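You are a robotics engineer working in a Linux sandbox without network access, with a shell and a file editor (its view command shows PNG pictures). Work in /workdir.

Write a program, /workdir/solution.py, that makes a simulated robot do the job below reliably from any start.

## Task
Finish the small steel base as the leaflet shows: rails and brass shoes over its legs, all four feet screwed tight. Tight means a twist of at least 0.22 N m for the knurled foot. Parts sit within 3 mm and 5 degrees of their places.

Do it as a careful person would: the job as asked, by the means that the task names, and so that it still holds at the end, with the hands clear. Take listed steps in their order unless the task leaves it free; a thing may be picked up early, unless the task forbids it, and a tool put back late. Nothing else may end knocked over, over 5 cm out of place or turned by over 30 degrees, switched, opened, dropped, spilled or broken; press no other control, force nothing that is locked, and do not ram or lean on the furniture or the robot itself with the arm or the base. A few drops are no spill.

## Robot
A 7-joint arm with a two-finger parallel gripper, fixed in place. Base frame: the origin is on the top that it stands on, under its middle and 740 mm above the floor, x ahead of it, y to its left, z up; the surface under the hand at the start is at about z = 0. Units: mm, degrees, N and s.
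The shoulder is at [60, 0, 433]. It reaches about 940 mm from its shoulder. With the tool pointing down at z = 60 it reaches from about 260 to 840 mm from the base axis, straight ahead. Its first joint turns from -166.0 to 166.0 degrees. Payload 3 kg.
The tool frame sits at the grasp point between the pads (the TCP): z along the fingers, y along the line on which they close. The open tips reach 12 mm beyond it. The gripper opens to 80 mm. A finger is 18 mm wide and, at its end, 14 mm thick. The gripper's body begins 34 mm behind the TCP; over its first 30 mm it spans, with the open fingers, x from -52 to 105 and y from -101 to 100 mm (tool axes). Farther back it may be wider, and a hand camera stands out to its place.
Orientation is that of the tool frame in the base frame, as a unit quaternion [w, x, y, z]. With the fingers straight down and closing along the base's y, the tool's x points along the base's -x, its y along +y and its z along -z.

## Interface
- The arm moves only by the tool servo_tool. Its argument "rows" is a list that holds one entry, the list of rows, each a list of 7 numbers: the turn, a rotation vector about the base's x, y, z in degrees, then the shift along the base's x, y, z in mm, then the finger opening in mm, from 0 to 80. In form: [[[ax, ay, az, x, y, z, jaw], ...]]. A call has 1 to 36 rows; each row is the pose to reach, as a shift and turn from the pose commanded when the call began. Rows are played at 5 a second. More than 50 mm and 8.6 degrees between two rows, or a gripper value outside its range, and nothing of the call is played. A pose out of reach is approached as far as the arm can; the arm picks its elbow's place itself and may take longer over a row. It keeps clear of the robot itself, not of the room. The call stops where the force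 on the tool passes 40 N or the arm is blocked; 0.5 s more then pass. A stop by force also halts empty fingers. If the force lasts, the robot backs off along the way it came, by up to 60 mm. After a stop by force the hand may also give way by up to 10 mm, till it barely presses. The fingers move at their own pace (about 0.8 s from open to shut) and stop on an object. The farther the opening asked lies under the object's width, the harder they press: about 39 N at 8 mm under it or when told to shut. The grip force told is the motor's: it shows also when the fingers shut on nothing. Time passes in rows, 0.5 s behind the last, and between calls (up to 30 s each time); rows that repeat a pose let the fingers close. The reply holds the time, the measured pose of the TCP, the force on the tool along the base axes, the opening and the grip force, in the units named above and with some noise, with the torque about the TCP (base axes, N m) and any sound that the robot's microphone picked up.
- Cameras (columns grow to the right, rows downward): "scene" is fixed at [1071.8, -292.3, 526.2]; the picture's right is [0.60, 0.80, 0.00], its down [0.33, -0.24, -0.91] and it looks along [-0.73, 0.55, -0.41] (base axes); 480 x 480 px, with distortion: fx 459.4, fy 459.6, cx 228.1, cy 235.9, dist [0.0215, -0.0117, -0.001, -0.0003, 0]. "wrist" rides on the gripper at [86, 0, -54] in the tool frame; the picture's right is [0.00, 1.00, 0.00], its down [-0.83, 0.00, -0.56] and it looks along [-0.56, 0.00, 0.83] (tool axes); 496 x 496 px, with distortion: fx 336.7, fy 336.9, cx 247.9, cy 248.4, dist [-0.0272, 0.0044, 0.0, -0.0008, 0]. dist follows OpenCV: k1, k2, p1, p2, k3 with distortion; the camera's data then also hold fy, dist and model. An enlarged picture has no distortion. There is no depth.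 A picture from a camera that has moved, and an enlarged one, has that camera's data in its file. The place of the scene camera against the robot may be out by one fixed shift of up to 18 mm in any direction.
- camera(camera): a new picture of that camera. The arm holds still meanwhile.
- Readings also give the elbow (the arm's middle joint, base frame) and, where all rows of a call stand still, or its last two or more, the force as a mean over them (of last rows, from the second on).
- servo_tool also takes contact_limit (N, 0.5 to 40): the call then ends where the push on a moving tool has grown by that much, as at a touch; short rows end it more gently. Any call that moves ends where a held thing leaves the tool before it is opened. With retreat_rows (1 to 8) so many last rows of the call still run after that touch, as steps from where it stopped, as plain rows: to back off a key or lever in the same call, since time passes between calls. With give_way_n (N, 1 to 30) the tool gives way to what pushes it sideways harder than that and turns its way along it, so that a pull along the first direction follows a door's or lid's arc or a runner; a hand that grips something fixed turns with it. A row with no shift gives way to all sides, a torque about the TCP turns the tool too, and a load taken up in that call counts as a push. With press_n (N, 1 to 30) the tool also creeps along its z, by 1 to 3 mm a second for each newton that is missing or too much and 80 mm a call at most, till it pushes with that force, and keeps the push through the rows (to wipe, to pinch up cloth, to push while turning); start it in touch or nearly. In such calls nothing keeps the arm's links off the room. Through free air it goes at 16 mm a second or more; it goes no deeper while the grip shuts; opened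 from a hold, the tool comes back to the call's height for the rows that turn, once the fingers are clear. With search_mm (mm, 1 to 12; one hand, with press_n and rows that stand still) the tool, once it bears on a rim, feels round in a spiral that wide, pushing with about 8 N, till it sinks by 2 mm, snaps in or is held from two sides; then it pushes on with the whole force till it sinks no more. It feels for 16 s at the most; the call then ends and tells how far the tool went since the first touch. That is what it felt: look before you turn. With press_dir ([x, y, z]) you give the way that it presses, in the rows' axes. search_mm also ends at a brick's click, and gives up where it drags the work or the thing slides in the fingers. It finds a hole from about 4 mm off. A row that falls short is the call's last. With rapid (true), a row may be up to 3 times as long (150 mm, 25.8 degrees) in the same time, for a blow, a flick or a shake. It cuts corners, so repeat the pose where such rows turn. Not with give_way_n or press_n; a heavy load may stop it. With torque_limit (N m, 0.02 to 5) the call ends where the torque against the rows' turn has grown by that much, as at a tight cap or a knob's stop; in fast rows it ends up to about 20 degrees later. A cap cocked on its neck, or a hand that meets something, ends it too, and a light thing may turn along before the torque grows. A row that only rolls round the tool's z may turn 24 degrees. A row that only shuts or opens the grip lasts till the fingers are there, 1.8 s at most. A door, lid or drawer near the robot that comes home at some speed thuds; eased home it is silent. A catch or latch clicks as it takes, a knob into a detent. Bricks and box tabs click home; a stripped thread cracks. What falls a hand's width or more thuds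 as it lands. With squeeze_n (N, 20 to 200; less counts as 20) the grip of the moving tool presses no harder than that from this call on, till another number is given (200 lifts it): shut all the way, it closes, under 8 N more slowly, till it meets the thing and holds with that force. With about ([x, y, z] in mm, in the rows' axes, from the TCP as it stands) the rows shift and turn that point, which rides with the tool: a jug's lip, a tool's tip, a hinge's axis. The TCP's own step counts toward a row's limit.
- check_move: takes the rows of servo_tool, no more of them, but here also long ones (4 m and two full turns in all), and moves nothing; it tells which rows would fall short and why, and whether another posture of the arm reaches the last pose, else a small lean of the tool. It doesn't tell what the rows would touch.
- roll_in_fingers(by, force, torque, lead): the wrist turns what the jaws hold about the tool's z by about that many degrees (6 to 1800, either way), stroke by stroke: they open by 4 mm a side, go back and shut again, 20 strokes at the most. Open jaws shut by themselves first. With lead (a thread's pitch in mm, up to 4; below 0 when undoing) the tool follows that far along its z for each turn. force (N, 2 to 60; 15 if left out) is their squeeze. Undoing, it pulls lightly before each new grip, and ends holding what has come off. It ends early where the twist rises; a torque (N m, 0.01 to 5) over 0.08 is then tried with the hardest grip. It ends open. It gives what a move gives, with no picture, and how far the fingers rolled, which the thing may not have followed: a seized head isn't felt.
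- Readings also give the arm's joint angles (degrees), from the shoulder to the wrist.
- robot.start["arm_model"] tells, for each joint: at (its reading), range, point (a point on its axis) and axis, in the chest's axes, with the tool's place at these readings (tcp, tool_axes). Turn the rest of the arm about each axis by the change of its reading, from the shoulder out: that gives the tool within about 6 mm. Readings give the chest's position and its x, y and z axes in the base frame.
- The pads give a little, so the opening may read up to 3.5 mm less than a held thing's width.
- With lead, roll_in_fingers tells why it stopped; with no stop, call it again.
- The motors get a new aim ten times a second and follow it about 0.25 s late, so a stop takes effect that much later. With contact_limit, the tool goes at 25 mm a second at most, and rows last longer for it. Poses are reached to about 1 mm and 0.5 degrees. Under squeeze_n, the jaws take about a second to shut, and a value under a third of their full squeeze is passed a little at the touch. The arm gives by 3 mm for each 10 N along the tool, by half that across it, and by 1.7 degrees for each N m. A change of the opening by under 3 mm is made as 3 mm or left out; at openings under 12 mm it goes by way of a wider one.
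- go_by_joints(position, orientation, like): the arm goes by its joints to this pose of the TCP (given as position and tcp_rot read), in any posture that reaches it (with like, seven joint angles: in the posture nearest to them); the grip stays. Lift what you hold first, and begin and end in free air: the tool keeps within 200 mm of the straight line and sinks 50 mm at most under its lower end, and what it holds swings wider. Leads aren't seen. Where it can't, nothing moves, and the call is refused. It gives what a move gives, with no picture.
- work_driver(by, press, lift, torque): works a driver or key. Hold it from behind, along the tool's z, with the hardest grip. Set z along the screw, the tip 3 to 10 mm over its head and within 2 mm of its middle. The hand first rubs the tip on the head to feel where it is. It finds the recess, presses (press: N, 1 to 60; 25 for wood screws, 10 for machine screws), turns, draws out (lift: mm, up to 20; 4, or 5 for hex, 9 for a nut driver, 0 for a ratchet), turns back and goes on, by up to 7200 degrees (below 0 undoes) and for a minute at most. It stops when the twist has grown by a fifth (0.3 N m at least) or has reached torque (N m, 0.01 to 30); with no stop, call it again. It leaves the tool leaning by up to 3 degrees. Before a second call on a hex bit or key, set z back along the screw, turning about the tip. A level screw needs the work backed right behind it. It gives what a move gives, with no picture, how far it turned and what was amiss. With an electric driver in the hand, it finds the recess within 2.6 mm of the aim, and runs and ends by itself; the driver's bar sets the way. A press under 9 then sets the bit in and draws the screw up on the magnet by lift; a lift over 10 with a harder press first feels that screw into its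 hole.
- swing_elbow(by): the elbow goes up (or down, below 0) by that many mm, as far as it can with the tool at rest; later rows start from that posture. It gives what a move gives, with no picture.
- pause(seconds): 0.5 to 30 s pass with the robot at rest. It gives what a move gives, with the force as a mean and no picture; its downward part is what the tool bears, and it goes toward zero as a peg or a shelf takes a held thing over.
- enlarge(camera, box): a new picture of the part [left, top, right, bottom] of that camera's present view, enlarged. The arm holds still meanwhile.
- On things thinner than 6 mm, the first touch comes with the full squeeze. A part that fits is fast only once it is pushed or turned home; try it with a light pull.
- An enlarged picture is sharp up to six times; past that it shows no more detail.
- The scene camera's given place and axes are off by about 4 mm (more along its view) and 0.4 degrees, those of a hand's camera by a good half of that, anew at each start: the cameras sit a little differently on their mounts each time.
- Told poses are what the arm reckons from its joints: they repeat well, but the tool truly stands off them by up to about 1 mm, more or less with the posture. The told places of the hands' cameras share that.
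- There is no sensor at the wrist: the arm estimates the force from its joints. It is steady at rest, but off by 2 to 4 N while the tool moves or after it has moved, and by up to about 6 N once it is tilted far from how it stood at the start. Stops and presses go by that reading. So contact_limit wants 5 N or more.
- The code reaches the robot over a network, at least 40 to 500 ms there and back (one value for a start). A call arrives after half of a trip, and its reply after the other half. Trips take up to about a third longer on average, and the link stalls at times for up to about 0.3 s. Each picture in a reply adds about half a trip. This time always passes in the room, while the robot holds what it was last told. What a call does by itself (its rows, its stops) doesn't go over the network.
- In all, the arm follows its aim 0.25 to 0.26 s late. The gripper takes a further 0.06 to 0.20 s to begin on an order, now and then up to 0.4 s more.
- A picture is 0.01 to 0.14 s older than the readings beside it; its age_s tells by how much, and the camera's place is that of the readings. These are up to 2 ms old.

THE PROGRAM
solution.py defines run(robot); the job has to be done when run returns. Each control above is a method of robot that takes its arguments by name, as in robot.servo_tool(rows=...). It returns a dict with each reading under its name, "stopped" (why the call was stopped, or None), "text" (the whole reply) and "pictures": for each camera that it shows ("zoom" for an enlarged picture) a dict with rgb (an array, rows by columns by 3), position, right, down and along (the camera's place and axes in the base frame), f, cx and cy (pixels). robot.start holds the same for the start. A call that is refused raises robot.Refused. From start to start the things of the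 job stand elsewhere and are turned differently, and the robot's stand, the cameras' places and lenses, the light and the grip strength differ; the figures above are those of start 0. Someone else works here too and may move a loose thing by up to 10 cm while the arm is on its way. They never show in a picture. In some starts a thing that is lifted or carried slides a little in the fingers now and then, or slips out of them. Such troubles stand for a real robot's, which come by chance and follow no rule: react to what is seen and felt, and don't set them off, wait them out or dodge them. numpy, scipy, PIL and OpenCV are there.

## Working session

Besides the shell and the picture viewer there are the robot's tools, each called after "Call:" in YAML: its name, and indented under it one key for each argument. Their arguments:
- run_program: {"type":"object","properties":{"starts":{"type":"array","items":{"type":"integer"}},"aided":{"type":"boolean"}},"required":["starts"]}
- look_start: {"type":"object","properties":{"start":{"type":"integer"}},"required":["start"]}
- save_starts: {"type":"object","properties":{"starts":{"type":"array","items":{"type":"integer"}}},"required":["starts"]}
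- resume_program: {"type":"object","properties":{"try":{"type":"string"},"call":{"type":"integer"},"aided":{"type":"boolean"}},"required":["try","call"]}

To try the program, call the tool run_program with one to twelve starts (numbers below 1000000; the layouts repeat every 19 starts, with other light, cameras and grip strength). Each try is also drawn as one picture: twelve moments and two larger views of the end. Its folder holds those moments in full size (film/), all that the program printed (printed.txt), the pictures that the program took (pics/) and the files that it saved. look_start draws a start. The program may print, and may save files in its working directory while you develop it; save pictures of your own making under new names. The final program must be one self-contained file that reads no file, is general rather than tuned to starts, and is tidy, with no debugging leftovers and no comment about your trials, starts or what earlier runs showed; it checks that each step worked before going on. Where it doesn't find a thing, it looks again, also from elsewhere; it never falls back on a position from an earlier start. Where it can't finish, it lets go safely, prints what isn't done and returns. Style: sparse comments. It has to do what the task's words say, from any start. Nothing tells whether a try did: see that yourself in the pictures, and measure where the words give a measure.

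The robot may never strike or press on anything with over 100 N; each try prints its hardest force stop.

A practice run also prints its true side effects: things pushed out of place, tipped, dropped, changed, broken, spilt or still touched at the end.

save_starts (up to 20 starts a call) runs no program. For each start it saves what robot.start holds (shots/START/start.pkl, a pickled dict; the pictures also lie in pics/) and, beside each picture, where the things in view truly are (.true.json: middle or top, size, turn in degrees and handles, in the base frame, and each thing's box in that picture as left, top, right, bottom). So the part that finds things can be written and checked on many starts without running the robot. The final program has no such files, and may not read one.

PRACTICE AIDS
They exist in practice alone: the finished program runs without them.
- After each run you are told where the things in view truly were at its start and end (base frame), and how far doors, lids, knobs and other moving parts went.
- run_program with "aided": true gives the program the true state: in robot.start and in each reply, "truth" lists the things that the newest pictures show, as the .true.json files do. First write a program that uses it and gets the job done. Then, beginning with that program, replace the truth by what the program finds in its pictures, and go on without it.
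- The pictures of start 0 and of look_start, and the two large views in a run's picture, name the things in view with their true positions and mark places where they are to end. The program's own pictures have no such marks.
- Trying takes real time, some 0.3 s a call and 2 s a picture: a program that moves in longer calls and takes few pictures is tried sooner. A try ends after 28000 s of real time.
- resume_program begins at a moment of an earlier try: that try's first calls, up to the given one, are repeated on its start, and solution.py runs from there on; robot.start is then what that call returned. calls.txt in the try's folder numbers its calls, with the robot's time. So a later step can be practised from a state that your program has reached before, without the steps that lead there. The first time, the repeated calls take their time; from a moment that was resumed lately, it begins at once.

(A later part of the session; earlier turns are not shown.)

```bash
cd /workdir/dev; cat p5_job.py; cat dbg.py full.sh
```

```text
# ---------------------------------------------------------------- the job

ENTRY = {LONG: 60.0, SHORT: 46.0, SHOE: 32.0, FOOT: 15.0}  # height over its slot at which a part meets the leg
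THREAD, LEAD, TORQUE = 6.0, 1.25, 0.45


class Job:
    def __init__(self, robot):
        self.robot, self.arm = robot, Arm(robot)
        self.eyes = Eyes(self.arm)
        self.room = Room(self.eyes)
        self.planner = Planner(self.arm, self.room)
        self.held, self.grip, self.tight = None, None, set()
        scene = View(robot.start["pictures"]["scene"])
        self.bench, self.front = scene.ground(100) * [1, 1, 0], scene.eye

    def go(self, pose, jaw=None, rest=4):
        """Through free air: directly where that is near and clear, else by way of a cruising height."""
        arm, solids = self.arm, self.room.solids(self.held)
        held = self.held and Part(self.held.kind, self.grip.inv()).skin(14)
        height = 305 if not self.held or self.held.kind in RAILS else 215
        routes = [(arm.above(arm.goal, radius, z), arm.above(pose, radius, z))
                  for z in (height, height + 60) for radius in (330, 400, 500)]
        near = norm((pose.p - arm.goal.p)[:2]) < 260 and angle(pose.R, arm.goal.R) < (15 if self.held else 120)
        width = arm.opening if self.held else max(arm.opening, jaw or 0)
        need = min(self.planner.clearance([arm.goal, pose], width, solids, held) - 1.5, 14)
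        best = None
        for marks in [()] * near + routes:
            path = arm.arc(arm.goal, *marks, pose, mm=35.0 if self.held else 45.0)
            room = min(self.planner.clearance(path, width, solids, held), min(map(arm.spare, path)) + 30)
            best = max(best or (room, path), (room, path), key=lambda b: b[0])
            if room >= need:
                break
        if best[0] < min(need, 3):
            raise Trouble("no free way for the hand was found")
        arm.play(best[1] + [pose] * rest, jaw=jaw)
        if rest > 2:
            arm.trim()

    def overlook(self, point):
        v = self.arm.polar(Pose(point))
        point = self.arm.unpolar(np.r_[np.clip(v[0], 340, 680), np.clip(v[1], -115, 115), 0, 0, 0, 0, 0]).p
        self.go(self.eyes.post(point, bearing(point - self.arm.shoulder) + 180, 34, 780, 0), jaw=80)

    def survey(self, *kinds):
        """Looks over the table from one place after another till all parts of these kinds are known."""
        spots = [(0, -130), (-250, -90), (250, -90), (0, -340), (0, 30), (-330, -330), (330, -330)]
        for n, (x, y) in enumerate(spots):
            self.overlook(self.room.base([x, y, 0]))
            self.room.scan(0.6 if n else 1.0)
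            if not any(self.room.missing(kind) > 0 for kind in kinds):
                return

    def marks(self):
        """The legs whose tops show a round hole: its kind and its place in the base's frame."""
        return [(BORE, SLOTS[SHOE][i].p) if (SHOE, i) in self.room.filled else (RING, LEGS[i])
                for i in self.room.open_slots(FOOT)]

    def fix_base(self, pairs):
        """Takes the base's pose from points in its frame and where they were seen."""
        own, seen = (np.array(p) for p in zip(*pairs))
        R, a, b = self.room.base.R, own - own.mean(0), seen - seen.mean(0)
        if len(own) > 1:
            R = rz(np.degrees(np.arctan2(np.cross(a, b)[:, 2].sum(), (a * b)[:, :2].sum())))
        if np.abs(R.apply(a) - b)[:, :2].max() > 4:
            return False
        self.room.base = Pose(seen.mean(0) - R.apply(own.mean(0)), R)
        return True

    def find_base(self):
        room, before = self.room, self.room.base
        kind, z = BASE, 22
        rails = [SLOTS[k][i] for k, i in room.filled if k is LONG]
        if rails:
            edges = join(*((slot(LONG.edges[0]), LONG.edges[1]) for slot in rails))
            kind, z = Kind("base", BASE.size, edges, yaws=before.yaw + np.arange(-45, 46, 3), least=0.3, apart=40), 94
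        centre = self.bench if before is None else before.p
        for shift in ((0, 0), (-110, 0), (0, 150), (0, -150), (140, 0)):
            self.overlook(centre + rz(bearing(centre)).apply([*shift, 0]))
            view = self.eyes.wide()
            for pose in Plan(view, view.ground(z), 520, 2.0, STAND + view.fingers).peaks(kind)[:2]:
                backward = pose.axis(1) @ (self.front - pose.p) > 0 if before is None else pose.axis(0) @ before.axis(0) < 0
                room.base = Pose([*pose.p[:2], LEG_TOP], pose.R * rz(180 * backward))
                marks = [(k, p) for k, p in self.marks() if not hidden(view.eye, room.base(p)[None], view.fingers, 4)[0]]
                pairs = [(p, self.eyes.hole(k, room.base(p), 14)) for k, p in marks]
                pairs = [(p, found[0]) for p, found in pairs if found]
                if len(pairs) >= min(3, len(self.marks())) and (not pairs or self.fix_base(pairs)):
                    return
                room.base = before
        raise Trouble("the base wasn't found")

    def sight(self, kind, point, R, twice=True):
        """Measures a hole with the hand turned by R: from two sides, so that errors of the camera's place cancel."""
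        solids, camera = self.room.solids(self.held), self.eyes.expected(spin(R))
        held = self.held and Part(self.held.kind, self.grip.inv())
        rim, skin, options = point + circle(10, z=1.5, n=8)[0], held and held.skin(14), []
        for u, v in itertools.product((0, -0.3, 0.3, -0.55, 0.55), (-0.55, -0.35, -0.15, 0.05)):
            ray = camera.axes @ [u, v, 1] / norm([u, v, 1])
            for distance in (130, 160, 195, 240) if slant(-ray) < 56 else ():
                pose = Pose(point - ray * distance - camera.eye, R)
                near = fingers(self.arm.opening, pose) + (Part(held.kind, pose * held.pose).solids() if held else [])
                if (self.arm.spare(pose) > 5 and not hidden(pose.p + camera.eye, rim, near, 2).any()
                        and not hidden(pose.p + camera.eye, rim + UP * 2, solids, 0).any()
                        and self.planner.clearance([pose], self.arm.opening, solids, skin) > 15):
                    options.append((distance / 8 + slant(-ray) / 3 + 10 * abs(u), ray, pose))
                    break
        lines = []
        while options and len(lines) < 1 + twice:
            option = min(options, key=lambda o: o[0] + sum(2 * max(28 - np.degrees(norm(o[1] - r)), 0) for _, r in lines))
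            options = [o for o in options if norm(o[1] - option[1]) > 0.25]
            self.go(option[2])
            found = self.eyes.hole(kind, point, 8) or (None if lines else self.eyes.hole(kind, point, 30))
            if found:
                point = found[0]
                lines.append((found[1].eye, (point - found[1].eye) / norm(point - found[1].eye)))
        if not lines:
            raise Trouble("the leg's top wasn't found")
        across = [np.eye(3) - np.outer(ray, ray) for _, ray in lines]
        return np.linalg.solve(sum(across) + 0.001 * np.eye(3), sum(a @ eye for a, (eye, _) in zip(across, lines)) + 0.001 * point)

    def check_grip(self):
        """Looks at how the part lies in the fingers now."""
        part, arm = self.held, self.arm
        if arm.opening < 20:
            raise Trouble(f"the {part.kind.name} isn't in the fingers")
        held = self.grip.inv()
        view = self.eyes.wide() if part.kind in RAILS else self.eyes.zoom((arm.at * held)([0, 0, -17]), 36)
        slack = (3, 1.5, 3, 1.5, 3, 1) if part.kind is not FOOT else (3, 3, 3, 3, 3, 0)
        slips = [Pose([x, 0, z], ry(pitch)) for x, z, pitch in ((0, 0, 0), (4, 0, 0), (-4, 0, 0), (0, 4, 0))]
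        wild = [Pose([x, 0, z], ry(pitch)) for x in (0, -8, 8) for z in (0, 7)
                for pitch in ((0, -5, 5, -12, 12, -22, 22) if part.kind in RAILS else (0, -14, 14, -28, 28, -42, 42))]
        best = (0, None)
        for guesses, enough in ((slips, 0.88), (wild, 0.72)):
            for n, slip in enumerate(guesses):
                pose, share = fit([view], part.kind.outline, arm.at * slip * held, slack, (3, 1.5, 0.8, 0.5))
                best = max(best, (share - 0.02 * bool(n), pose), key=lambda b: b[0])
            if best[0] > enough:
                note('grip', round(best[0], 2), (arm.at.inv() * best[1]).p - held.p, round(slant((arm.at * held).R.inv().apply(best[1].axis(2))), 1))  # DBG
                part.pose, self.grip = best[1], best[1].inv() * arm.at
                return
        note('grip lost', round(best[0], 2))  # DBG
        raise Trouble(f"the {part.kind.name} wasn't made out in the fingers")

    def pick(self, grasp):
        arm, room, part = self.arm, self.room, grasp.part
        note('PICK', part.kind.name, part.middle.round(0), round(part.lean), 'grip', grasp.grip.p.round(0), 'tilt', round(slant(-(part.pose * grasp.grip).axis(2))), 'jaw', grasp.jaw, 'lifts', len(grasp.lifts))  # DBG
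        planned = part.pose * grasp.grip
        way = approach(planned)
        over = arm.above(way[0])
        if not arm.can_follow(arm.arc(arm.goal, arm.above(arm.goal), over)[2::3] + arm.arc(over, way[0]) + way
                              + [m * planned for m in grasp.lifts]):
            note('refused')  # DBG
            self.planner.refused.append(planned)
            return False
        self.go(way[0], jaw=grasp.jaw)
        view = self.eyes.wide()
        for other in room.loose:
            skin = other.skin(12)
            if other is not part and gap(planned(finger_skin(grasp.jaw)), other.solids()) < 12 and view.shows(skin).mean() > 0.3:
                room.locate(other, view)
        if room.locate(part, view, 5.0) < 0.7:
            raise Trouble(f"the {part.kind.name} isn't where it was")
        pose = min((p for _, p, _, _ in self.planner.holds(part)), key=lambda p: norm(p.p - planned.p) + angle(p.R, planned.R))
        if self.planner.clearance(approach(pose)[1:], grasp.jaw, room.solids(part)) < 3.8:
            note('no room')  # DBG
            return False
        way = approach(pose)
        if arm.feel(*way[1:], limit=7) and norm(arm.at.p - pose.p) > 2.5 and arm.feel(pose, limit=6):
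            if norm(arm.at.p - pose.p) > 3:
                self.planner.refused.append(planned)
                arm.move(way[1], way[0], mm=15)
                raise Trouble(f"the fingers met something on the way to the {part.kind.name}")
        arm.grip(0)
        note('shut', arm.opening)  # DBG
        if not -5 < arm.opening - part.kind.size[1] < 2.5:
            arm.grip(grasp.jaw)
            arm.move(way[1], way[0], mm=15)
            raise Trouble(f"the fingers missed the {part.kind.name}")
        self.held, self.grip = part, part.pose.inv() * arm.at
        arm.move(*(m * pose for m in grasp.lifts), mm=18, deg=4, rest=2)
        self.check_grip()
        return True

    def let_go(self):
        self.arm.grip(round(self.arm.opening + 12))
        self.held = None
        self.arm.move(self.arm.goal + UP * 85, mm=18, rest=3)

    def set_down(self, lean, **wishes):
        part = self.held
        pose = self.planner.berth(part, self.grip, lean, **wishes) or self.planner.berth(part, self.grip, lean, handy=False)
        if pose is None:
            raise Trouble(f"there is no room to put the {part.kind.name} down")
        note('SET DOWN', lean, pose.p.round(0))  # DBG
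        self.go(pose + UP * 60, rest=2)
        self.arm.move(pose + UP * 18, mm=15)
        self.arm.feel(pose + UP * -2, limit=5)
        if self.arm.at.p[2] > pose.p[2] + 8:
            self.arm.feel(pose + UP * -2, limit=6)
        part.pose = self.arm.at * self.grip.inv()
        if lean == TIPPING:
            part.pose = part.kind.lying(part.middle, bearing(part.pose.axis(2)), *part.kind.rests[1])
        self.let_go()

    def sink(self, seat, entry):
        """Lowers the held part from just over the leg to its seat. Tells whether it got there."""
        arm, goal = self.arm, seat * self.grip + UP * -1.0
        for attempt in range(5):
            height = arm.at.p[2] - goal.p[2] - 1
            arm.feel(goal, limit=6 if height > entry - 5 else 10)
            height = arm.at.p[2] - goal.p[2] - 1
            note('sink', round(height, 1), 'of', entry, (arm.at.p - goal.p)[:2])  # DBG
            if height < 2.0:
                return True
            if attempt in (0, 2):
                t = np.linspace(0, 1, 34)
                centre = goal + UP * (height - 0.5)
                arm.play([centre + rz(1200 * s).apply([2.8 * np.sin(np.pi * s), 0, 0]) for s in t], may_stop=True)
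        return False

    def install(self):
        part, kind, arm, room = self.held, self.held.kind, self.arm, self.room
        loose = THREAD if kind is FOOT else 0.0
        for _ in range(3):
            found = self.planner.seat(kind, self.grip, kind.size[1] + 10)
            if not found:
                raise Trouble(f"the {kind.name} can't be fitted as it lies in the fingers")
            i, turn = found[1]
            slot = SLOTS[kind][i] * spin(rz(turn))
            R = (room.base * slot * self.grip).R
            if kind in RAILS:
                ends = [slot([s * (kind.size[0] / 2 - 28), 0, 0]) * [1, 1, 0] for s in np.array([1, -1]) * np.sign(self.grip.axis(0)[0])]
                first = self.sight(RING, room.base(ends[0]), R)
                pairs = [(ends[0], first), (ends[1], self.sight(RING, room.base(ends[1]) - room.base(ends[0]) + first, R, False))]
            else:
                mark, own = (RING, LEGS[i]) if kind is SHOE else (BORE, SLOTS[SHOE][i].p)
                pairs = [(own, self.sight(mark, room.base(own), R))]
            note('SLOT', i, turn, [(seen - room.base(own)).round(1) for own, seen in pairs])  # DBG
            moved = norm(pairs[0][1] - room.base(pairs[0][0]))
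            if not self.fix_base(pairs):
                raise Trouble("the legs aren't where they were")
            if moved > 5 and kind is SHOE:
                mark, own = max(self.marks(), key=lambda m: -abs(norm(m[1] - LEGS[i]) - SPAN_Y))
                self.fix_base(pairs + [(own, self.sight(mark, room.base(own), R, False))])
                self.fix_base(pairs)
            seat = room.base * slot
            self.go((seat + UP * (ENTRY[kind] + 22)) * self.grip)
            self.check_grip()
            if kind is FOOT:
                seat = Pose(seat.p, Rot.align_vectors([UP], [part.pose.axis(2)])[0] * part.pose.R)
            arm.move((seat + UP * (ENTRY[kind] + 4)) * self.grip, mm=5, deg=1.5, rest=2)
            note('over', (seat.inv() * arm.at * self.grip.inv()).p, round(wrap((arm.at * self.grip.inv()).yaw - seat.yaw), 2))  # DBG
            if self.sink(seat + UP * loose, ENTRY[kind] - loose):
                self.check_grip()
                if part.pose.p[2] - seat.p[2] < loose + 3.5 and part.lean < (2 if kind in RAILS else 8):
                    self.let_go()
                    room.loose.remove(part)
                    if not self.seated(kind, i):
                        raise Trouble(f"the {kind.name} wasn't seen in its place")
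                    return
            arm.move(arm.goal + UP * (seat.p[2] + ENTRY[kind] + 25 - (arm.at * self.grip.inv()).p[2]), mm=5, rest=2)
            self.check_grip()
        raise Trouble(f"the {kind.name} didn't go onto its leg")

    def height(self, kind, i):
        """Looks from where the hand is at how far over its slot a part sits. None where it isn't seen there."""
        slot = self.room.slot(kind, i)
        view = self.eyes.zoom(Part(kind, slot).skin(30), 14)
        solids = [s for s in self.room.solids() if s.middle[2] + s.extent[2] > slot.p[2] + 1]
        fits = [fit([view], kind.outline, slot + UP * z, (0.6, 0.6, 3, 0.3, 0.3, 1.5), (3, 1.5, 0.8, 0.5), solids)
                for z in ((0, 3, 6, 10) if kind is FOOT else (0,))]
        pose, share = max(fits, key=lambda f: f[1])
        note('height', kind.name, i, round(share, 2), pose.p - slot.p)  # DBG
        return pose.p[2] - slot.p[2] if share > 0.68 and norm((pose.p - slot.p)[:2]) < 3 else None

    def seated(self, kind, i):
        height = self.height(kind, i)
        if height is not None and height < (THREAD + 7 if kind is FOOT else 3):
            self.room.filled.add((kind, i))
        return (kind, i) in self.room.filled

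    def over_slot(self, kind, i, roll=0):
        slot = self.room.slot(kind, i)
        yaw = bearing(slot.p - self.arm.shoulder) + roll
        return Pose(slot.p + UP * (170 if kind in RAILS else 55), tool(yaw))

    def screw(self, i):
        """Turns a foot that stands in its leg till it is down and tight."""
        arm, room, firm = self.arm, self.room, False
        for attempt in range(9):
            self.go(self.over_slot(FOOT, i), jaw=52)
            height = self.height(FOOT, i)
            if height is None:
                room.filled.discard((FOOT, i))
                raise Trouble("the foot wasn't seen in its leg")
            if firm and height < 1.6:
                self.tight.add(i)
                return
            grasp = Pose(room.slot(FOOT, i).p + UP * (height - 5), arm.goal.R)
            arm.move(grasp + UP * 25, mm=15)
            if arm.feel(grasp, limit=7) and arm.at.p[2] > grasp.p[2] + 3 and arm.feel(grasp, limit=7):
                raise Trouble("the fingers met something on the way to the foot")
            if firm:
                self.roll(by=-540, lead=-LEAD)
                arm.grip(52)
            firm = self.roll(by=1800, lead=LEAD, torque=TORQUE) and self.roll(by=90, lead=LEAD, torque=TORQUE)
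            arm.move(arm.goal + UP * 45, mm=15, jaw=52)
        raise Trouble("a foot didn't get tight")

    def roll(self, **how):
        """Tells whether the twist rose to the torque asked for."""
        reply = self.robot.roll_in_fingers(force=15, **how)
        stopped = self.arm.read(reply)
        self.arm.goal, self.arm.jaw = self.arm.at, 52
        note('roll', reply.get('fingers rolled'), stopped, reply.get('sound'), self.arm.at.p)  # DBG
        return "rose to the torque" in (stopped or "")

    def make_way(self, kind):
        """No part of the kind can be taken and fitted as it lies: moves one of them, or what is in its way."""
        planner, parts = self.planner, sorted(self.room.parts(kind), key=lambda p: norm(p.middle - self.arm.shoulder))

        def shift(part, lean, **wishes):
            found = planner.grasp(part, False, suits=lambda grip: planner.berth(part, grip, lean, **wishes))
            if found and self.pick(found[1]):
                self.set_down(lean, **wishes)
                self.survey(kind)
            return found

        def rest(part):
            return min((tilt for tilt, _ in part.kind.rests), key=lambda tilt: abs(tilt - part.lean))

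        for part in parts:
            if rest(part) == 180 and (shift(part, TIPPING) or shift(part, 180, handy=False, away_from=part)):
                return
            if rest(part) < 180 and shift(part, rest(part)):
                return
        for part in parts if kind in RAILS else ():
            found = planner.drag(part)
            if found:
                self.drag(part, *found)
                return self.survey(kind)
        for part in parts:
            near = sorted((gap(part.skin(), p.solids(), 150), n) for n, p in enumerate(self.room.loose) if p is not part)
            near = [self.room.loose[n] for distance, n in near[:3] if distance < 150]
            for other in sorted(near, key=lambda p: not planner.grasp(part, False, without=[p])):
                if shift(other, rest(other), away_from=part, handy=False):
                    return
        planner.refused.clear()
        raise Trouble(f"no way was found to take the {kind.name}")

    def drag(self, part, pose, shift):
        arm = self.arm
        note('DRAG', part.middle.round(0), 'tilt', round(slant(-pose.axis(2))), 'spare', round(arm.spare(pose)), shift.round(0))  # DBG
        self.go(pose + UP * 50, jaw=50)
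        before = part.pose
        if self.room.locate(part, self.eyes.wide(), 5.0) < 0.7:
            raise Trouble(f"the {part.kind.name} isn't where it was")
        pose = pose + (part.pose.p - before.p)
        arm.move(pose + UP * 12, mm=12)
        for _ in range(3):
            if not arm.feel(pose + UP * -2.5, limit=6) or arm.at.p[2] < pose.p[2] + 2.5:
                break
        else:
            raise Trouble(f"the fingers met something on the way to the {part.kind.name}")
        pressed = Pose([*pose.p[:2], arm.at.p[2] - 2.5], pose.R)
        note('pressed', arm.at.p - pose.p)  # DBG
        arm.move(pressed, pressed + shift, mm=6, rest=1)
        arm.move(arm.goal + UP * 70, mm=18)
        part.pose = part.pose + shift

    def advance(self, kind):
        """One step towards having all parts of the kind in place."""
        if self.room.missing(kind) > 0:
            self.survey(kind)
        if not self.room.parts(kind):
            raise Trouble(f"no loose {kind.name} was found")
        grasps = [g for g in map(self.planner.grasp, self.room.parts(kind)) if g]
        if not grasps:
            self.make_way(kind)
        elif self.pick(min(grasps, key=lambda g: g[0])[1]):
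            self.install()

    def empty_hand(self):
        """Puts down what is still held, and raises the hand clear."""
        arm = self.arm
        arm.play([arm.goal] * 2, may_stop=True)
        if self.held and arm.opening < 20:
            self.room.loose.remove(self.held)
            self.held = None
        arm.move(arm.goal + UP * np.clip(250 - arm.goal.p[2], 0, 80 if arm.spare(arm.goal + UP * 80) > 0 else 25), mm=8, may_stop=True)
        if self.held:
            self.held.pose = arm.at * self.grip.inv()
            held = self.grip.inv()
            leans = [tilt for tilt, _ in self.held.kind.rests]
            self.set_down(min(leans, key=lambda lean: abs(lean - slant(tool(0).apply(held.axis(2))))), handy=False)

    def recover(self, kind):
        """After trouble: empties the hand and takes stock of the base, its slots and the loose parts."""
        self.empty_hand()
        self.find_base()
        self.survey()
        if self.room.missing(kind) > 0:
            for i in self.room.open_slots(kind):
                self.go(self.over_slot(kind, i), jaw=80)
                self.seated(kind, i)

    def work(self):
        room = self.room
        self.find_base()
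        rings = room.base(LEGS)
        self.eyes.calibrate(min(rings, key=lambda r: abs(norm((r - self.arm.shoulder)[:2]) - 500)), self.go)
        self.find_base()
        self.survey(*SLOTS)
        note('FOUND', [(p.kind.name[:5], *p.middle.round().astype(int).tolist(), round(p.lean)) for p in room.loose])  # DBG
        for kind in SLOTS:
            troubled = False
            for _ in range(12 + 3 * len(SLOTS[kind])):
                standing = [i for k, i in room.filled if k is FOOT and i not in self.tight]
                if not standing and not room.open_slots(kind):
                    break
                try:
                    if troubled:
                        self.recover(kind)
                    troubled = False
                    if standing:
                        self.screw(standing[0])
                    elif room.open_slots(kind):
                        self.advance(kind)
                except (Trouble, self.robot.Refused) as trouble:
                    print(f"{trouble}; looking again")
                    troubled = True
            if room.open_slots(kind):
                return

    def finish(self):
        try:
            self.empty_hand()
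            self.go(self.arm.above(self.arm.goal, height=380), jaw=80, rest=1)
        except (Trouble, self.robot.Refused) as trouble:
            print(f"while clearing the hand: {trouble}")
        left = [f"{len(self.room.open_slots(kind))} x {kind.name} not fitted" for kind in SLOTS if self.room.open_slots(kind)]
        left += [f"{4 - len(self.tight)} x foot not screwed tight"] * (len(self.tight) < 4)
        print("Not done: " + ", ".join(left) if left else "The base is finished.")


def run(robot):
    job = Job(robot)
    try:
        job.work()
    except (Trouble, robot.Refused) as trouble:
        print(trouble)
    finally:
        job.finish()


import pickle as _pk, time as _time
np.set_printoptions(suppress=True,linewidth=250,precision=2)
_LOG=[];_CALLS=[];_NOTES=[]
def note(*a): _NOTES.append(f"{SPY.n} t={SPY.last['t']:.0f} c={_time.process_time():.0f} "+' '.join(map(str,a)))
_print=print
def print(*a): note('PRINT',*a); _print(*a)
class _Spy:
    def __init__(s,r): s.r=r; s.start=r.start; s.Refused=r.Refused; s.n=0; s.last=r.start; s.truth={}
    def __getattr__(s,name):
        f=getattr(s.r,name)
        def g(**kw):
            rep=f(**kw); s.n+=1
            if 'position' in rep: s.last=rep
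            for p in rep.get('pictures',{}).values():
                _LOG.append(dict(p,rgb=cv2.imencode('.jpg',p['rgb'],[1,97])[1],n=s.n,tag='wide' if name=='camera' else 'zoom',truth=rep.get('truth'),tcp=s.last['position'],quat=s.last['tcp_rot'],opening=s.last['opening']))
            if rep.get('stopped') and 'as much as was asked' not in rep['stopped'] and name=='servo_tool': note('STOPPED',rep['stopped'])
            if any(k.startswith(('sound','heard')) for k in rep): note('SOUND',[(k,v) for k,v in rep.items() if k.startswith(('sound','heard'))])
            _CALLS.append(f"{s.n} {name} { {k:v for k,v in kw.items() if k!='rows'} } rows={len(kw['rows'][0]) if 'rows' in kw else ''} | "+' ; '.join(l for l in rep['text'].split('\n') if not l.startswith(('chest','elbow','joints allow'))))
            return rep
        return g
_run=run
def run(robot):
    global SPY
    SPY=_Spy(robot); t0=_time.time()
    try: _run(SPY)
    finally:
        note('real',round(_time.time()-t0))
        _pk.dump(_LOG,open('log.pkl','wb')); open('spy.txt','w').write('\n'.join(_CALLS)); open('notes.txt','w').write('\n'.join(_NOTES)+'\n')
#!/bin/bash
cd /workdir/dev; ./mk.sh p0_head.py p1_vision.py p2_arm.py p3_room.py p4_plan.py p5_job.py "$@"
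```

```bash
cd /workdir/dev; cat mk.sh off.py why.py ds.py maps.py sheet.py; cat ../shots/0/*.true.json | head -c 3000; ls ../shots ../runs
```

```text
#!/bin/bash
cd /workdir/dev; cat "$@" dbg.py > ../solution.py; python3 -m py_compile ../solution.py
# offline planner test on true layouts
from ds import *
import maps,sys,time
g=lib('p0_head.py','p1_vision.py','p2_arm.py','p3_room.py','p4_plan.py','p5_job.py'); g['note']=lambda *a:None; globals().update(g)
np.set_printoptions(suppress=True,linewidth=200,precision=0)
class R:
    def __init__(s,n): s.start=pickle.load(open(f'/workdir/shots/{n}/start.pkl','rb'))
def world(s):
    job=Job(R(s)); room=job.room; b=BASES[s]; room.base=Pose([b[0],b[1],140],rz(b[2])); room.rack=room.base*Pose([215,-165,-121])
    ij=np.stack(np.meshgrid(np.arange(361),np.arange(361)),-1)*5+room.CORNER; q=room.base.inv()(np.c_[ij.reshape(-1,2),np.zeros(361*361)]).reshape(361,361,3)
    room.table=(q[...,1]>-420)&(q[...,1]<300)&(np.abs(q[...,0])<650)&~((q[...,1]>153)&(q[...,0]<-90))
    for t in maps.truth(s):
        K={'long':LONG,'shor':SHORT,'bras':SHOE,'knur':FOOT}.get(t['name'][:4])
        if K:
            tilt=t['tilt']; P=Pose(t['centre'],rz(t['yaw'])*ry(tilt))*Pose([0,0,K.size[2]/2])
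            p=Part(K,P)
            if all(norm(p.middle-o.middle)>10 for o in room.loose): room.loose.append(p)
    return job
if __name__=='__main__':
  for s in map(int,sys.argv[1:]):
    job=world(s); room=job.room; pl=job.planner; out=[]
    for K in SLOTS:
        n=0
        while room.parts(K) and room.open_slots(K) and n<8:
            n+=1; t0=time.time(); gs=[x for x in map(pl.grasp,room.parts(K)) if x]
            if gs:
                c,G=min(gs,key=lambda x:x[0]); i=pl.seat(K,G.grip,K.size[1]+10)[1][0]; room.filled.add((K,i)); room.loose.remove(G.part)
                out.append(f"{K.name[:2]}{c:.0f}/t{slant(-(G.part.pose*G.grip).axis(2)):.0f}{'j%d'%(G.jaw-K.size[1]) if G.jaw-K.size[1]<13 else ''}{'L' if len(G.lifts)>1 else ''}"+(f"[{time.time()-t0:.0f}s]" if time.time()-t0>4 else ''))
            else:
                def pick(G): job.held,job.grip=G.part,G.grip; return True
                def set_down(lean,**w):
                    p=job.held; T=pl.berth(p,job.grip,lean,**w); p.pose=T*job.grip.inv(); job.held=None
                    if lean==TIPPING: p.pose=p.kind.lying(p.middle,bearing(p.pose.axis(2)),*p.kind.rests[1])
                    out.append(f"MOVE {p.kind.name[:2]} {lean} {p.middle}")
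                def drag(p,pose,shift): p.pose=p.pose+shift*.9; out.append(f"DRAG t{slant(-pose.axis(2)):.0f} sp{job.arm.spare(pose):.0f} {shift}")
                job.pick,job.set_down,job.drag,job.survey=pick,set_down,drag,lambda *k:None
                try: job.make_way(K); out.append(f"[{time.time()-t0:.0f}s]")
                except Trouble as e: out.append(f"FAIL {K.name} {[p.middle for p in room.parts(K)]}"); break
    print(s,' '.join(out),flush=True)
from off import *
import collections
def why(s,xy,stage):
    job=world(s); room=job.room; pl=job.planner; arm=job.arm
    part=min(room.loose,key=lambda p:norm(p.middle[:2]-xy))
    for K in list(SLOTS)[:stage]:
        room.filled|={(K,i) for i in range(len(SLOTS[K]))}; room.loose=[p for p in room.loose if p.kind is not K]
    room.loose=[part]
    C=collections.Counter(); solids=room.solids(part); best=-99
    for c,pose,w,fits in pl.holds(part):
        way=approach(pose)
        if min(map(arm.spare,way))<0: C['reach%d'%int(np.argmin(list(map(arm.spare,way))))]+=1; continue
        r=pl.clearance(way[::-1],w+9,solids,own=part.solids()); best=max(best,r)
        if r<4.5: C['hand']+=1; continue
        if pl.clearance(arm.arc(arm.above(way[0]),way[0]),w+9,solids)<4.5: C['arc']+=1; continue
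        if not pl.lifts(part,pose,w,solids): C['lift']+=1; continue
        if not fits: C['reloc']+=1; continue
        if not pl.seat(part.kind,part.pose.inv()*pose,w+10): C['seat']+=1; continue
        C['ok']+=1
    print(s,part.kind.name,part.middle,round(part.lean),'stage',stage,dict(C),'best room',round(best,1))
if __name__=='__main__':
  for a in ((1,(255,-42),3),(3,(179,225),3),(5,(215,41),3),(7,(231,119),3),(8,(273,85),3),(13,(293,-61),3),(16,(302,-104),3),(17,(321,96),3),(0,(246,240),2),(0,(246,240),0),(16,(460,-343),2),(18,(407,21),1),(18,(407,21),0),(14,(165,119),2),(18,(175,90),3),(18,(177,188),2)): why(*a)
import pickle,glob,numpy as np
BASES={0:(300,375,0),1:(548.5,17.7,-135),2:(300,375,0),3:(300,375,0),4:(500,25,180),5:(500,-175,180),6:(618.7,88.4,-135),7:(548,159.1,-135),8:(548,88.4,-135),9:(400,375,0),10:(548,159.1,-135),11:(400,375,0),12:(548,159.1,-135),13:(500,-175,180),14:(548,159.1,-135),15:(400,375,0),16:(300.5,-406.6,135),17:(618.7,88.4,-135),18:(548,159.1,-135)}
def load(pat):
    for d in sorted(glob.glob('/workdir/runs/'+pat),key=lambda d:int(d.split('start')[1])):
        s=int(d.split('start')[1]); L=pickle.load(open(d+'/log.pkl','rb'))
        T={}
        for p in L:
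            for t in p.get('truth') or []: T[(t['name'],tuple(t['centre']))]=t
        yield s,L,list(T.values())
def lib(*parts):
    g={}
    for p in parts: exec(compile(open('/workdir/dev/'+p).read(),p,'exec'),g)
    return g
from ds import *
import cv2,json,sys
def truth(s):
    T={}
    for f in glob.glob(f'/workdir/shots/{s}/pics/*.true.json'):
        d=json.load(open(f)); d=d if isinstance(d,list) else d.get('things',d)
        for t in d: T[(t['name'],tuple(t['centre']))]=t
    for _,L,TT in load(f'00[78]_start{s}'):
        for t in TT: T[(t['name'],tuple(t['centre']))]=t
    return list(T.values())
if __name__=='__main__':
    ims=[]
    for s in map(int,sys.argv[1:]):
        im=np.full((520,480,3),255,np.uint8); k=0.36
        P=lambda x,y:(int(100+x*k),int(260-y*k))
        def box(c,l,w,yaw,col,th=1):
            a=np.radians(yaw); R=np.array([[np.cos(a),-np.sin(a)],[np.sin(a),np.cos(a)]])
            pts=np.array([P(*(c[:2]+R@[i*l/2,j*w/2])) for i,j in((1,1),(1,-1),(-1,-1),(-1,1))]); cv2.polylines(im,[pts],True,col,th); return R
        box(np.array([-20,46]),340,342,0,(0,0,0)); cv2.circle(im,P(60,0),int(776*k),(200,200,200)); cv2.circle(im,P(60,0),int(200*k),(200,200,200))
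        b=BASES[s]; R=box(np.array(b[:2]),274,184,b[2],(90,90,90),2)
        box(np.array(b[:2])+R@[215,-165],240,40,b[2],(0,150,0))
        for t in truth(s):
            c=np.array(t['centre']); n=t['name']
            if 'long' in n: box(c,306,44,t['yaw'],(20,50,120),2)
            elif 'short' in n: box(c,216,44,t['yaw'],(0,180,230),2)
            elif 'shoe' in n: box(c,30,30,t['yaw'],(0,100,255),2)
            elif 'foot' in n: cv2.circle(im,P(*c[:2]),6,(255,0,0) if t['tilt']>20 else (0,0,0),-1)
            if t.get('tilt',0) and 'foot' not in n: print(s,t)
        cv2.putText(im,str(s),(4,20),0,0.7,(0,0,255),2); ims.append(im)
    while len(ims)%4: ims.append(ims[0]*0)
    cv2.imwrite('a.png',np.vstack([np.hstack(ims[i:i+4]) for i in range(0,len(ims),4)]))
import sys,glob,cv2,numpy as np,os
def sheet(files,out='/workdir/dev/a.png',cols=4,size=480):
    ims=[]
    for f in files:
        im=cv2.resize(cv2.imread(f),(size,size),interpolation=cv2.INTER_AREA)
        cv2.putText(im,os.path.basename(f)[:-4],(4,16),0,0.5,(0,0,255),1); ims.append(im)
    while len(ims)%cols: ims.append(ims[0]*0)
    cv2.imwrite(out,np.vstack([np.hstack(ims[i:i+cols]) for i in range(0,len(ims),cols)]))
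if __name__=='__main__':
    d=sys.argv[1]; a,b=int(sys.argv[2]),int(sys.argv[3])
    cols=int(sys.argv[4]) if len(sys.argv)>4 else 4
    size=int(sys.argv[5]) if len(sys.argv)>5 else 400
    fs=[f for f in sorted(glob.glob(d+'/pics/*.png'),key=lambda f:int(os.path.basename(f).split('_')[0])) if a<=int(os.path.basename(f).split('_')[0])<=b]
    print(len(fs)); sheet(fs,cols=cols,size=size)
../runs:
002_start1
003_start13
004_start0
005_start4
006_start14
007_start0
007_start1
007_start2
007_start3
007_start4
007_start5
007_start6
007_start7
007_start8
007_start9
008_start13
008_start16
008_start17
008_start7
008_start8
009_start4
010_start4
011_start4
012_start18
012_start4
012_start9

../shots:
0
1
10
11
12
13
14
15
16
17
18
2
3
4
5
6
7
8
9cat: '../shots/0/*.true.json': No such file or directory
```

View /workdir/start0/pics/000_scene.png

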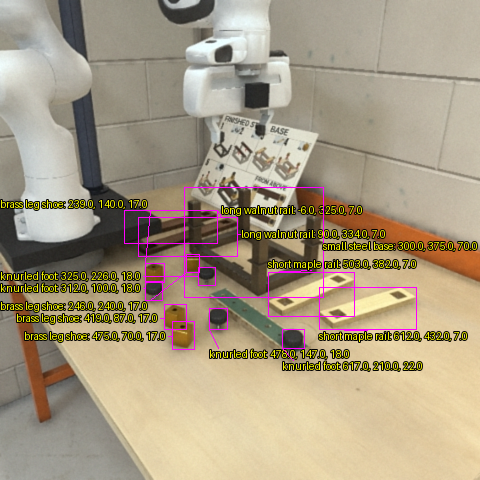

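```bash
cd /workdir/dev; ./full.sh; python3 maps.py 0 1 2 3 4 5 6 7 8 9 10 11; cp a.png b.png; python3 maps.py 12 13 14 15 16 17 18; time (seq 0 18 | xargs -P2 -n1 python3 off.py)
```

```text
1 lo4/t10 lo5/t10 sh2/t10 DRAG t0 sp130 [-45. -54.   0.] [6s] sh2/t10 br1/t0 br1/t0 br3/t0 br9/t12 fo2/t0 fo12/t12 fo16/t35 FAIL foot [array([255., -42.,  32.])]
0 lo14/t10L[10s] lo18/t10L[5s] sh0/t10 sh1/t10 br0/t0 br1/t0 br11/t24 MOVE fo 0 [400. 126.  27.] [2s] MOVE fo 0 [387.  50.  27.] [1s] FAIL brass shoe [array([246., 240.,  17.])] fo0/t0 fo0/t0 fo1/t0 fo11/t12
2 lo16/t10L[11s] lo18/t10L[5s] sh1/t10 MOVE sh 0 [527. 473.   7.] [3s] sh24/t20 br6/t12 br7/t12 br12/t0j9 br16/t35 fo0/t0 fo4/t0 fo5/t0 fo18/t35
3 lo14/t10L[10s] lo14/t10L[5s] sh1/t10 sh2/t10 br0/t0 br1/t0 br1/t0 br18/t12 fo0/t0 fo1/t0 fo12/t0 FAIL foot [array([179., 225.,  28.])]
5 lo2/t10 lo15/t10 sh3/t10 sh14/t0 br0/t0 br20/t24 br9/t0 MOVE fo 0 [662.  37.  27.] [2s] MOVE fo 0 [662.  37.  27.] [1s] MOVE fo 0 [662.  37.  27.] [1s] MOVE fo 0 [662.  37.  27.] [1s] MOVE fo 0 [662.  37.  27.] [1s] fo0/t0 fo1/t0 fo5/t0 FAIL foot [array([215.,  41.,  28.])]
4 lo6/t10 lo12/t10j9 MOVE sh 0 [ 317. -207.    7.] [2s] sh2/t10 MOVE sh 0 [ 337. -193.    7.] [5s] sh19/t30 br1/t0 br2/t0 MOVE fo 0 [598. 294.  27.] [2s] br22/t45 MOVE fo 0 [598. 319.  27.] [1s] MOVE fo 0 [598. 319.  27.] [1s] MOVE fo 0 [598. 319.  27.] [1s] MOVE fo 0 [598. 319.  27.] [1s] fo0/t0 fo1/t0 fo10/t0 fo5/t12
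6 lo2/t10 MOVE br 0 [592. 342.  17.] [1s] MOVE br 0 [592. 342.  17.] [1s] MOVE br 0 [592. 342.  17.] [1s] MOVE br 0 [592. 342.  17.] [1s] MOVE br 0 [592. 342.  17.] [1s] MOVE br 0 [592. 342.  17.] [1s] MOVE br 0 [592. 342.  17.] [1s] sh2/t10 DRAG t0 sp160 [-49. -49.   0.] [5s] sh3/t10 br0/t0 br1/t0 br11/t24 br12/t24 fo2/t0 fo11/t12 fo15/t24 fo18/t35
7 lo2/t10 DRAG t18 sp2 [-66. -61.   0.] [3s] lo3/t10 sh6/t20 MOVE sh 0 [468. -83.   7.] [3s] sh15/t0 br5/t0 br11/t24 br25/t24 MOVE fo 0 [439. 419.  27.] [1s] br32/t55 fo0/t0 fo0/t0 MOVE fo 108 [401. -74.  18.] [13s] fo34/t45 FAIL foot [array([231., 119.,  28.])]
8 lo5/t10 lo7/t10 sh2/t10 DRAG t0 sp92 [-45. -54.   0.] [5s] sh2/t10 br12/t12 br30/t35j9 br16/t12 MOVE fo 0 [405. 286.  27.] [2s] MOVE fo 0 [405. 286.  27.] [2s] MOVE fo 0 [405. 286.  27.] [2s] MOVE fo 0 [405. 286.  27.] [2s] MOVE fo 0 [405. 286.  27.] [2s] fo0/t0 fo6/t0 fo13/t12 FAIL foot [array([273.,  85.,  30.])]
9 lo21/t10L[4s] MOVE lo 0 [170. 350.   7.] [2s] lo11/t30 sh13/t0 MOVE sh 0 [622. 420.   7.] [2s] sh7/t0 br1/t0 br7/t12 br8/t12 MOVE fo 0 [465.  88.  27.] [1s] MOVE fo 0 [465.  88.  27.] [1s] MOVE fo 0 [465.  88.  27.] [1s] MOVE fo 0 [465.  88.  27.] [1s] MOVE fo 0 [465.  88.  27.] [1s] fo0/t0 fo0/t0 fo0/t0 fo5/t0
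10 lo6/t10 MOVE lo 0 [664. 405.   7.] [4s] lo6/t10 sh3/t10 br1/t0 br0/t0 br2/t0 MOVE fo 0 [280. 275.  27.] [2s] br24/t35 fo0/t0 fo1/t0 fo13/t24 fo19/t24
11 lo16/t30L MOVE lo 0 [157. 321.   7.] [13s] lo14/t40 sh1/t10 sh12/t0 br0/t0 br1/t0 br7/t12 MOVE fo 0 [422.  67.  27.] [1s] br12/t24 fo0/t0 fo1/t0 fo5/t0 fo10/t0
12 lo8/t10 DRAG t10 sp17 [-27. -13.   0.] [1s] lo9/t10 sh3/t10 MOVE sh 0 [456. -93.   7.] [6s] sh15/t0 br1/t0 br7/t12 br8/t12 MOVE fo 0 [538. 446.  27.] [1s] MOVE fo 0 [339. 322.  27.] [1s] MOVE fo 0 [339. 322.  27.] [1s] MOVE fo 0 [339. 322.  27.] [1s] MOVE fo 0 [339. 322.  27.] [1s] fo0/t0 fo0/t0 fo16/t35 fo18/t24
13 lo10/t30 DRAG t10 sp5 [-68. -15.   0.] [3s] lo2/t10 sh3/t10 MOVE sh 0 [ 265. -287.    7.] [4s] sh18/t0 br1/t0 br2/t0 br6/t12 MOVE fo 0 [495. 135.  27.] [1s] MOVE fo 0 [495. 135.  27.] [1s] MOVE fo 0 [495. 135.  27.] [1s] MOVE fo 0 [495. 135.  27.] [1s] MOVE fo 0 [495. 135.  27.] [1s] fo0/t0 fo0/t0 fo24/t55 FAIL foot [array([293., -61.,  17.])]
14 lo2/t10 DRAG t10 sp17 [-22. -20.   0.] [1s] lo8/t10 sh3/t10 DRAG t0 sp106 [-50. -49.   0.] [6s] sh3/t10 br1/t0 br7/t12 MOVE fo 0 [235. 282.  27.] [2s] MOVE fo 0 [235. 307.  27.] [1s] MOVE fo 0 [373. 427.  27.] [2s] MOVE fo 0 [373. 427.  27.] [2s] MOVE fo 0 [373. 427.  27.] [2s] MOVE fo 0 [373. 427.  27.] [2s] fo0/t0 fo0/t0 fo0/t0 fo18/t12
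16 lo2/t10 MOVE lo 0 [ 538. -532.    7.] [3s] lo2/t10 sh7/t10 sh13/t30 br1/t0 br2/t0 br13/t24 FAIL brass shoe [array([ 460., -343.,   17.])] fo4/t0 fo6/t12 fo15/t35 FAIL foot [array([ 302., -104.,   17.])]
15 MOVE lo 0 [-18. 340.   7.] [13s] lo9/t20 MOVE lo 0 [162. 350.   7.] [7s] lo11/t30 sh1/t10 sh6/t0 br4/t0 br6/t0 br11/t24 br12/t0j9 fo0/t0 fo1/t0 fo1/t0 fo14/t0
17 lo2/t10 FAIL long walnut rail [array([819., 345.,   7.])] sh2/t10 DRAG t0 sp144 [-52. -47.   0.] [4s] sh3/t10 br0/t0 br1/t0 br3/t0 MOVE fo 0 [394. 281.  27.] [1s] MOVE fo 0 [394. 281.  27.] [1s] MOVE fo 0 [394. 281.  27.] [1s] MOVE fo 0 [394. 281.  27.] [1s] MOVE fo 0 [394. 281.  27.] [1s] fo0/t0 fo5/t12 fo15/t35 FAIL foot [array([321.,  96.,  17.])]
18 lo3/t10 DRAG t18 sp16 [-57. -40.   0.] [2s] lo4/t10 sh3/t10 FAIL short maple rail [array([407.,  21.,   7.])] br0/t0 MOVE fo 0 [347. 402.  27.] [2s] MOVE fo 0 [271. 296.  27.] [2s] MOVE fo 0 [271. 296.  27.] [2s] MOVE fo 0 [271. 296.  27.] [2s] MOVE fo 0 [271. 296.  27.] [2s] MOVE fo 0 [271. 296.  27.] [2s] MOVE fo 0 [271. 296.  27.] [2s] fo0/t0 fo0/t0 fo0/t0
real	3m11.196s
user	5m59.007s
sys	0m1.316s
```

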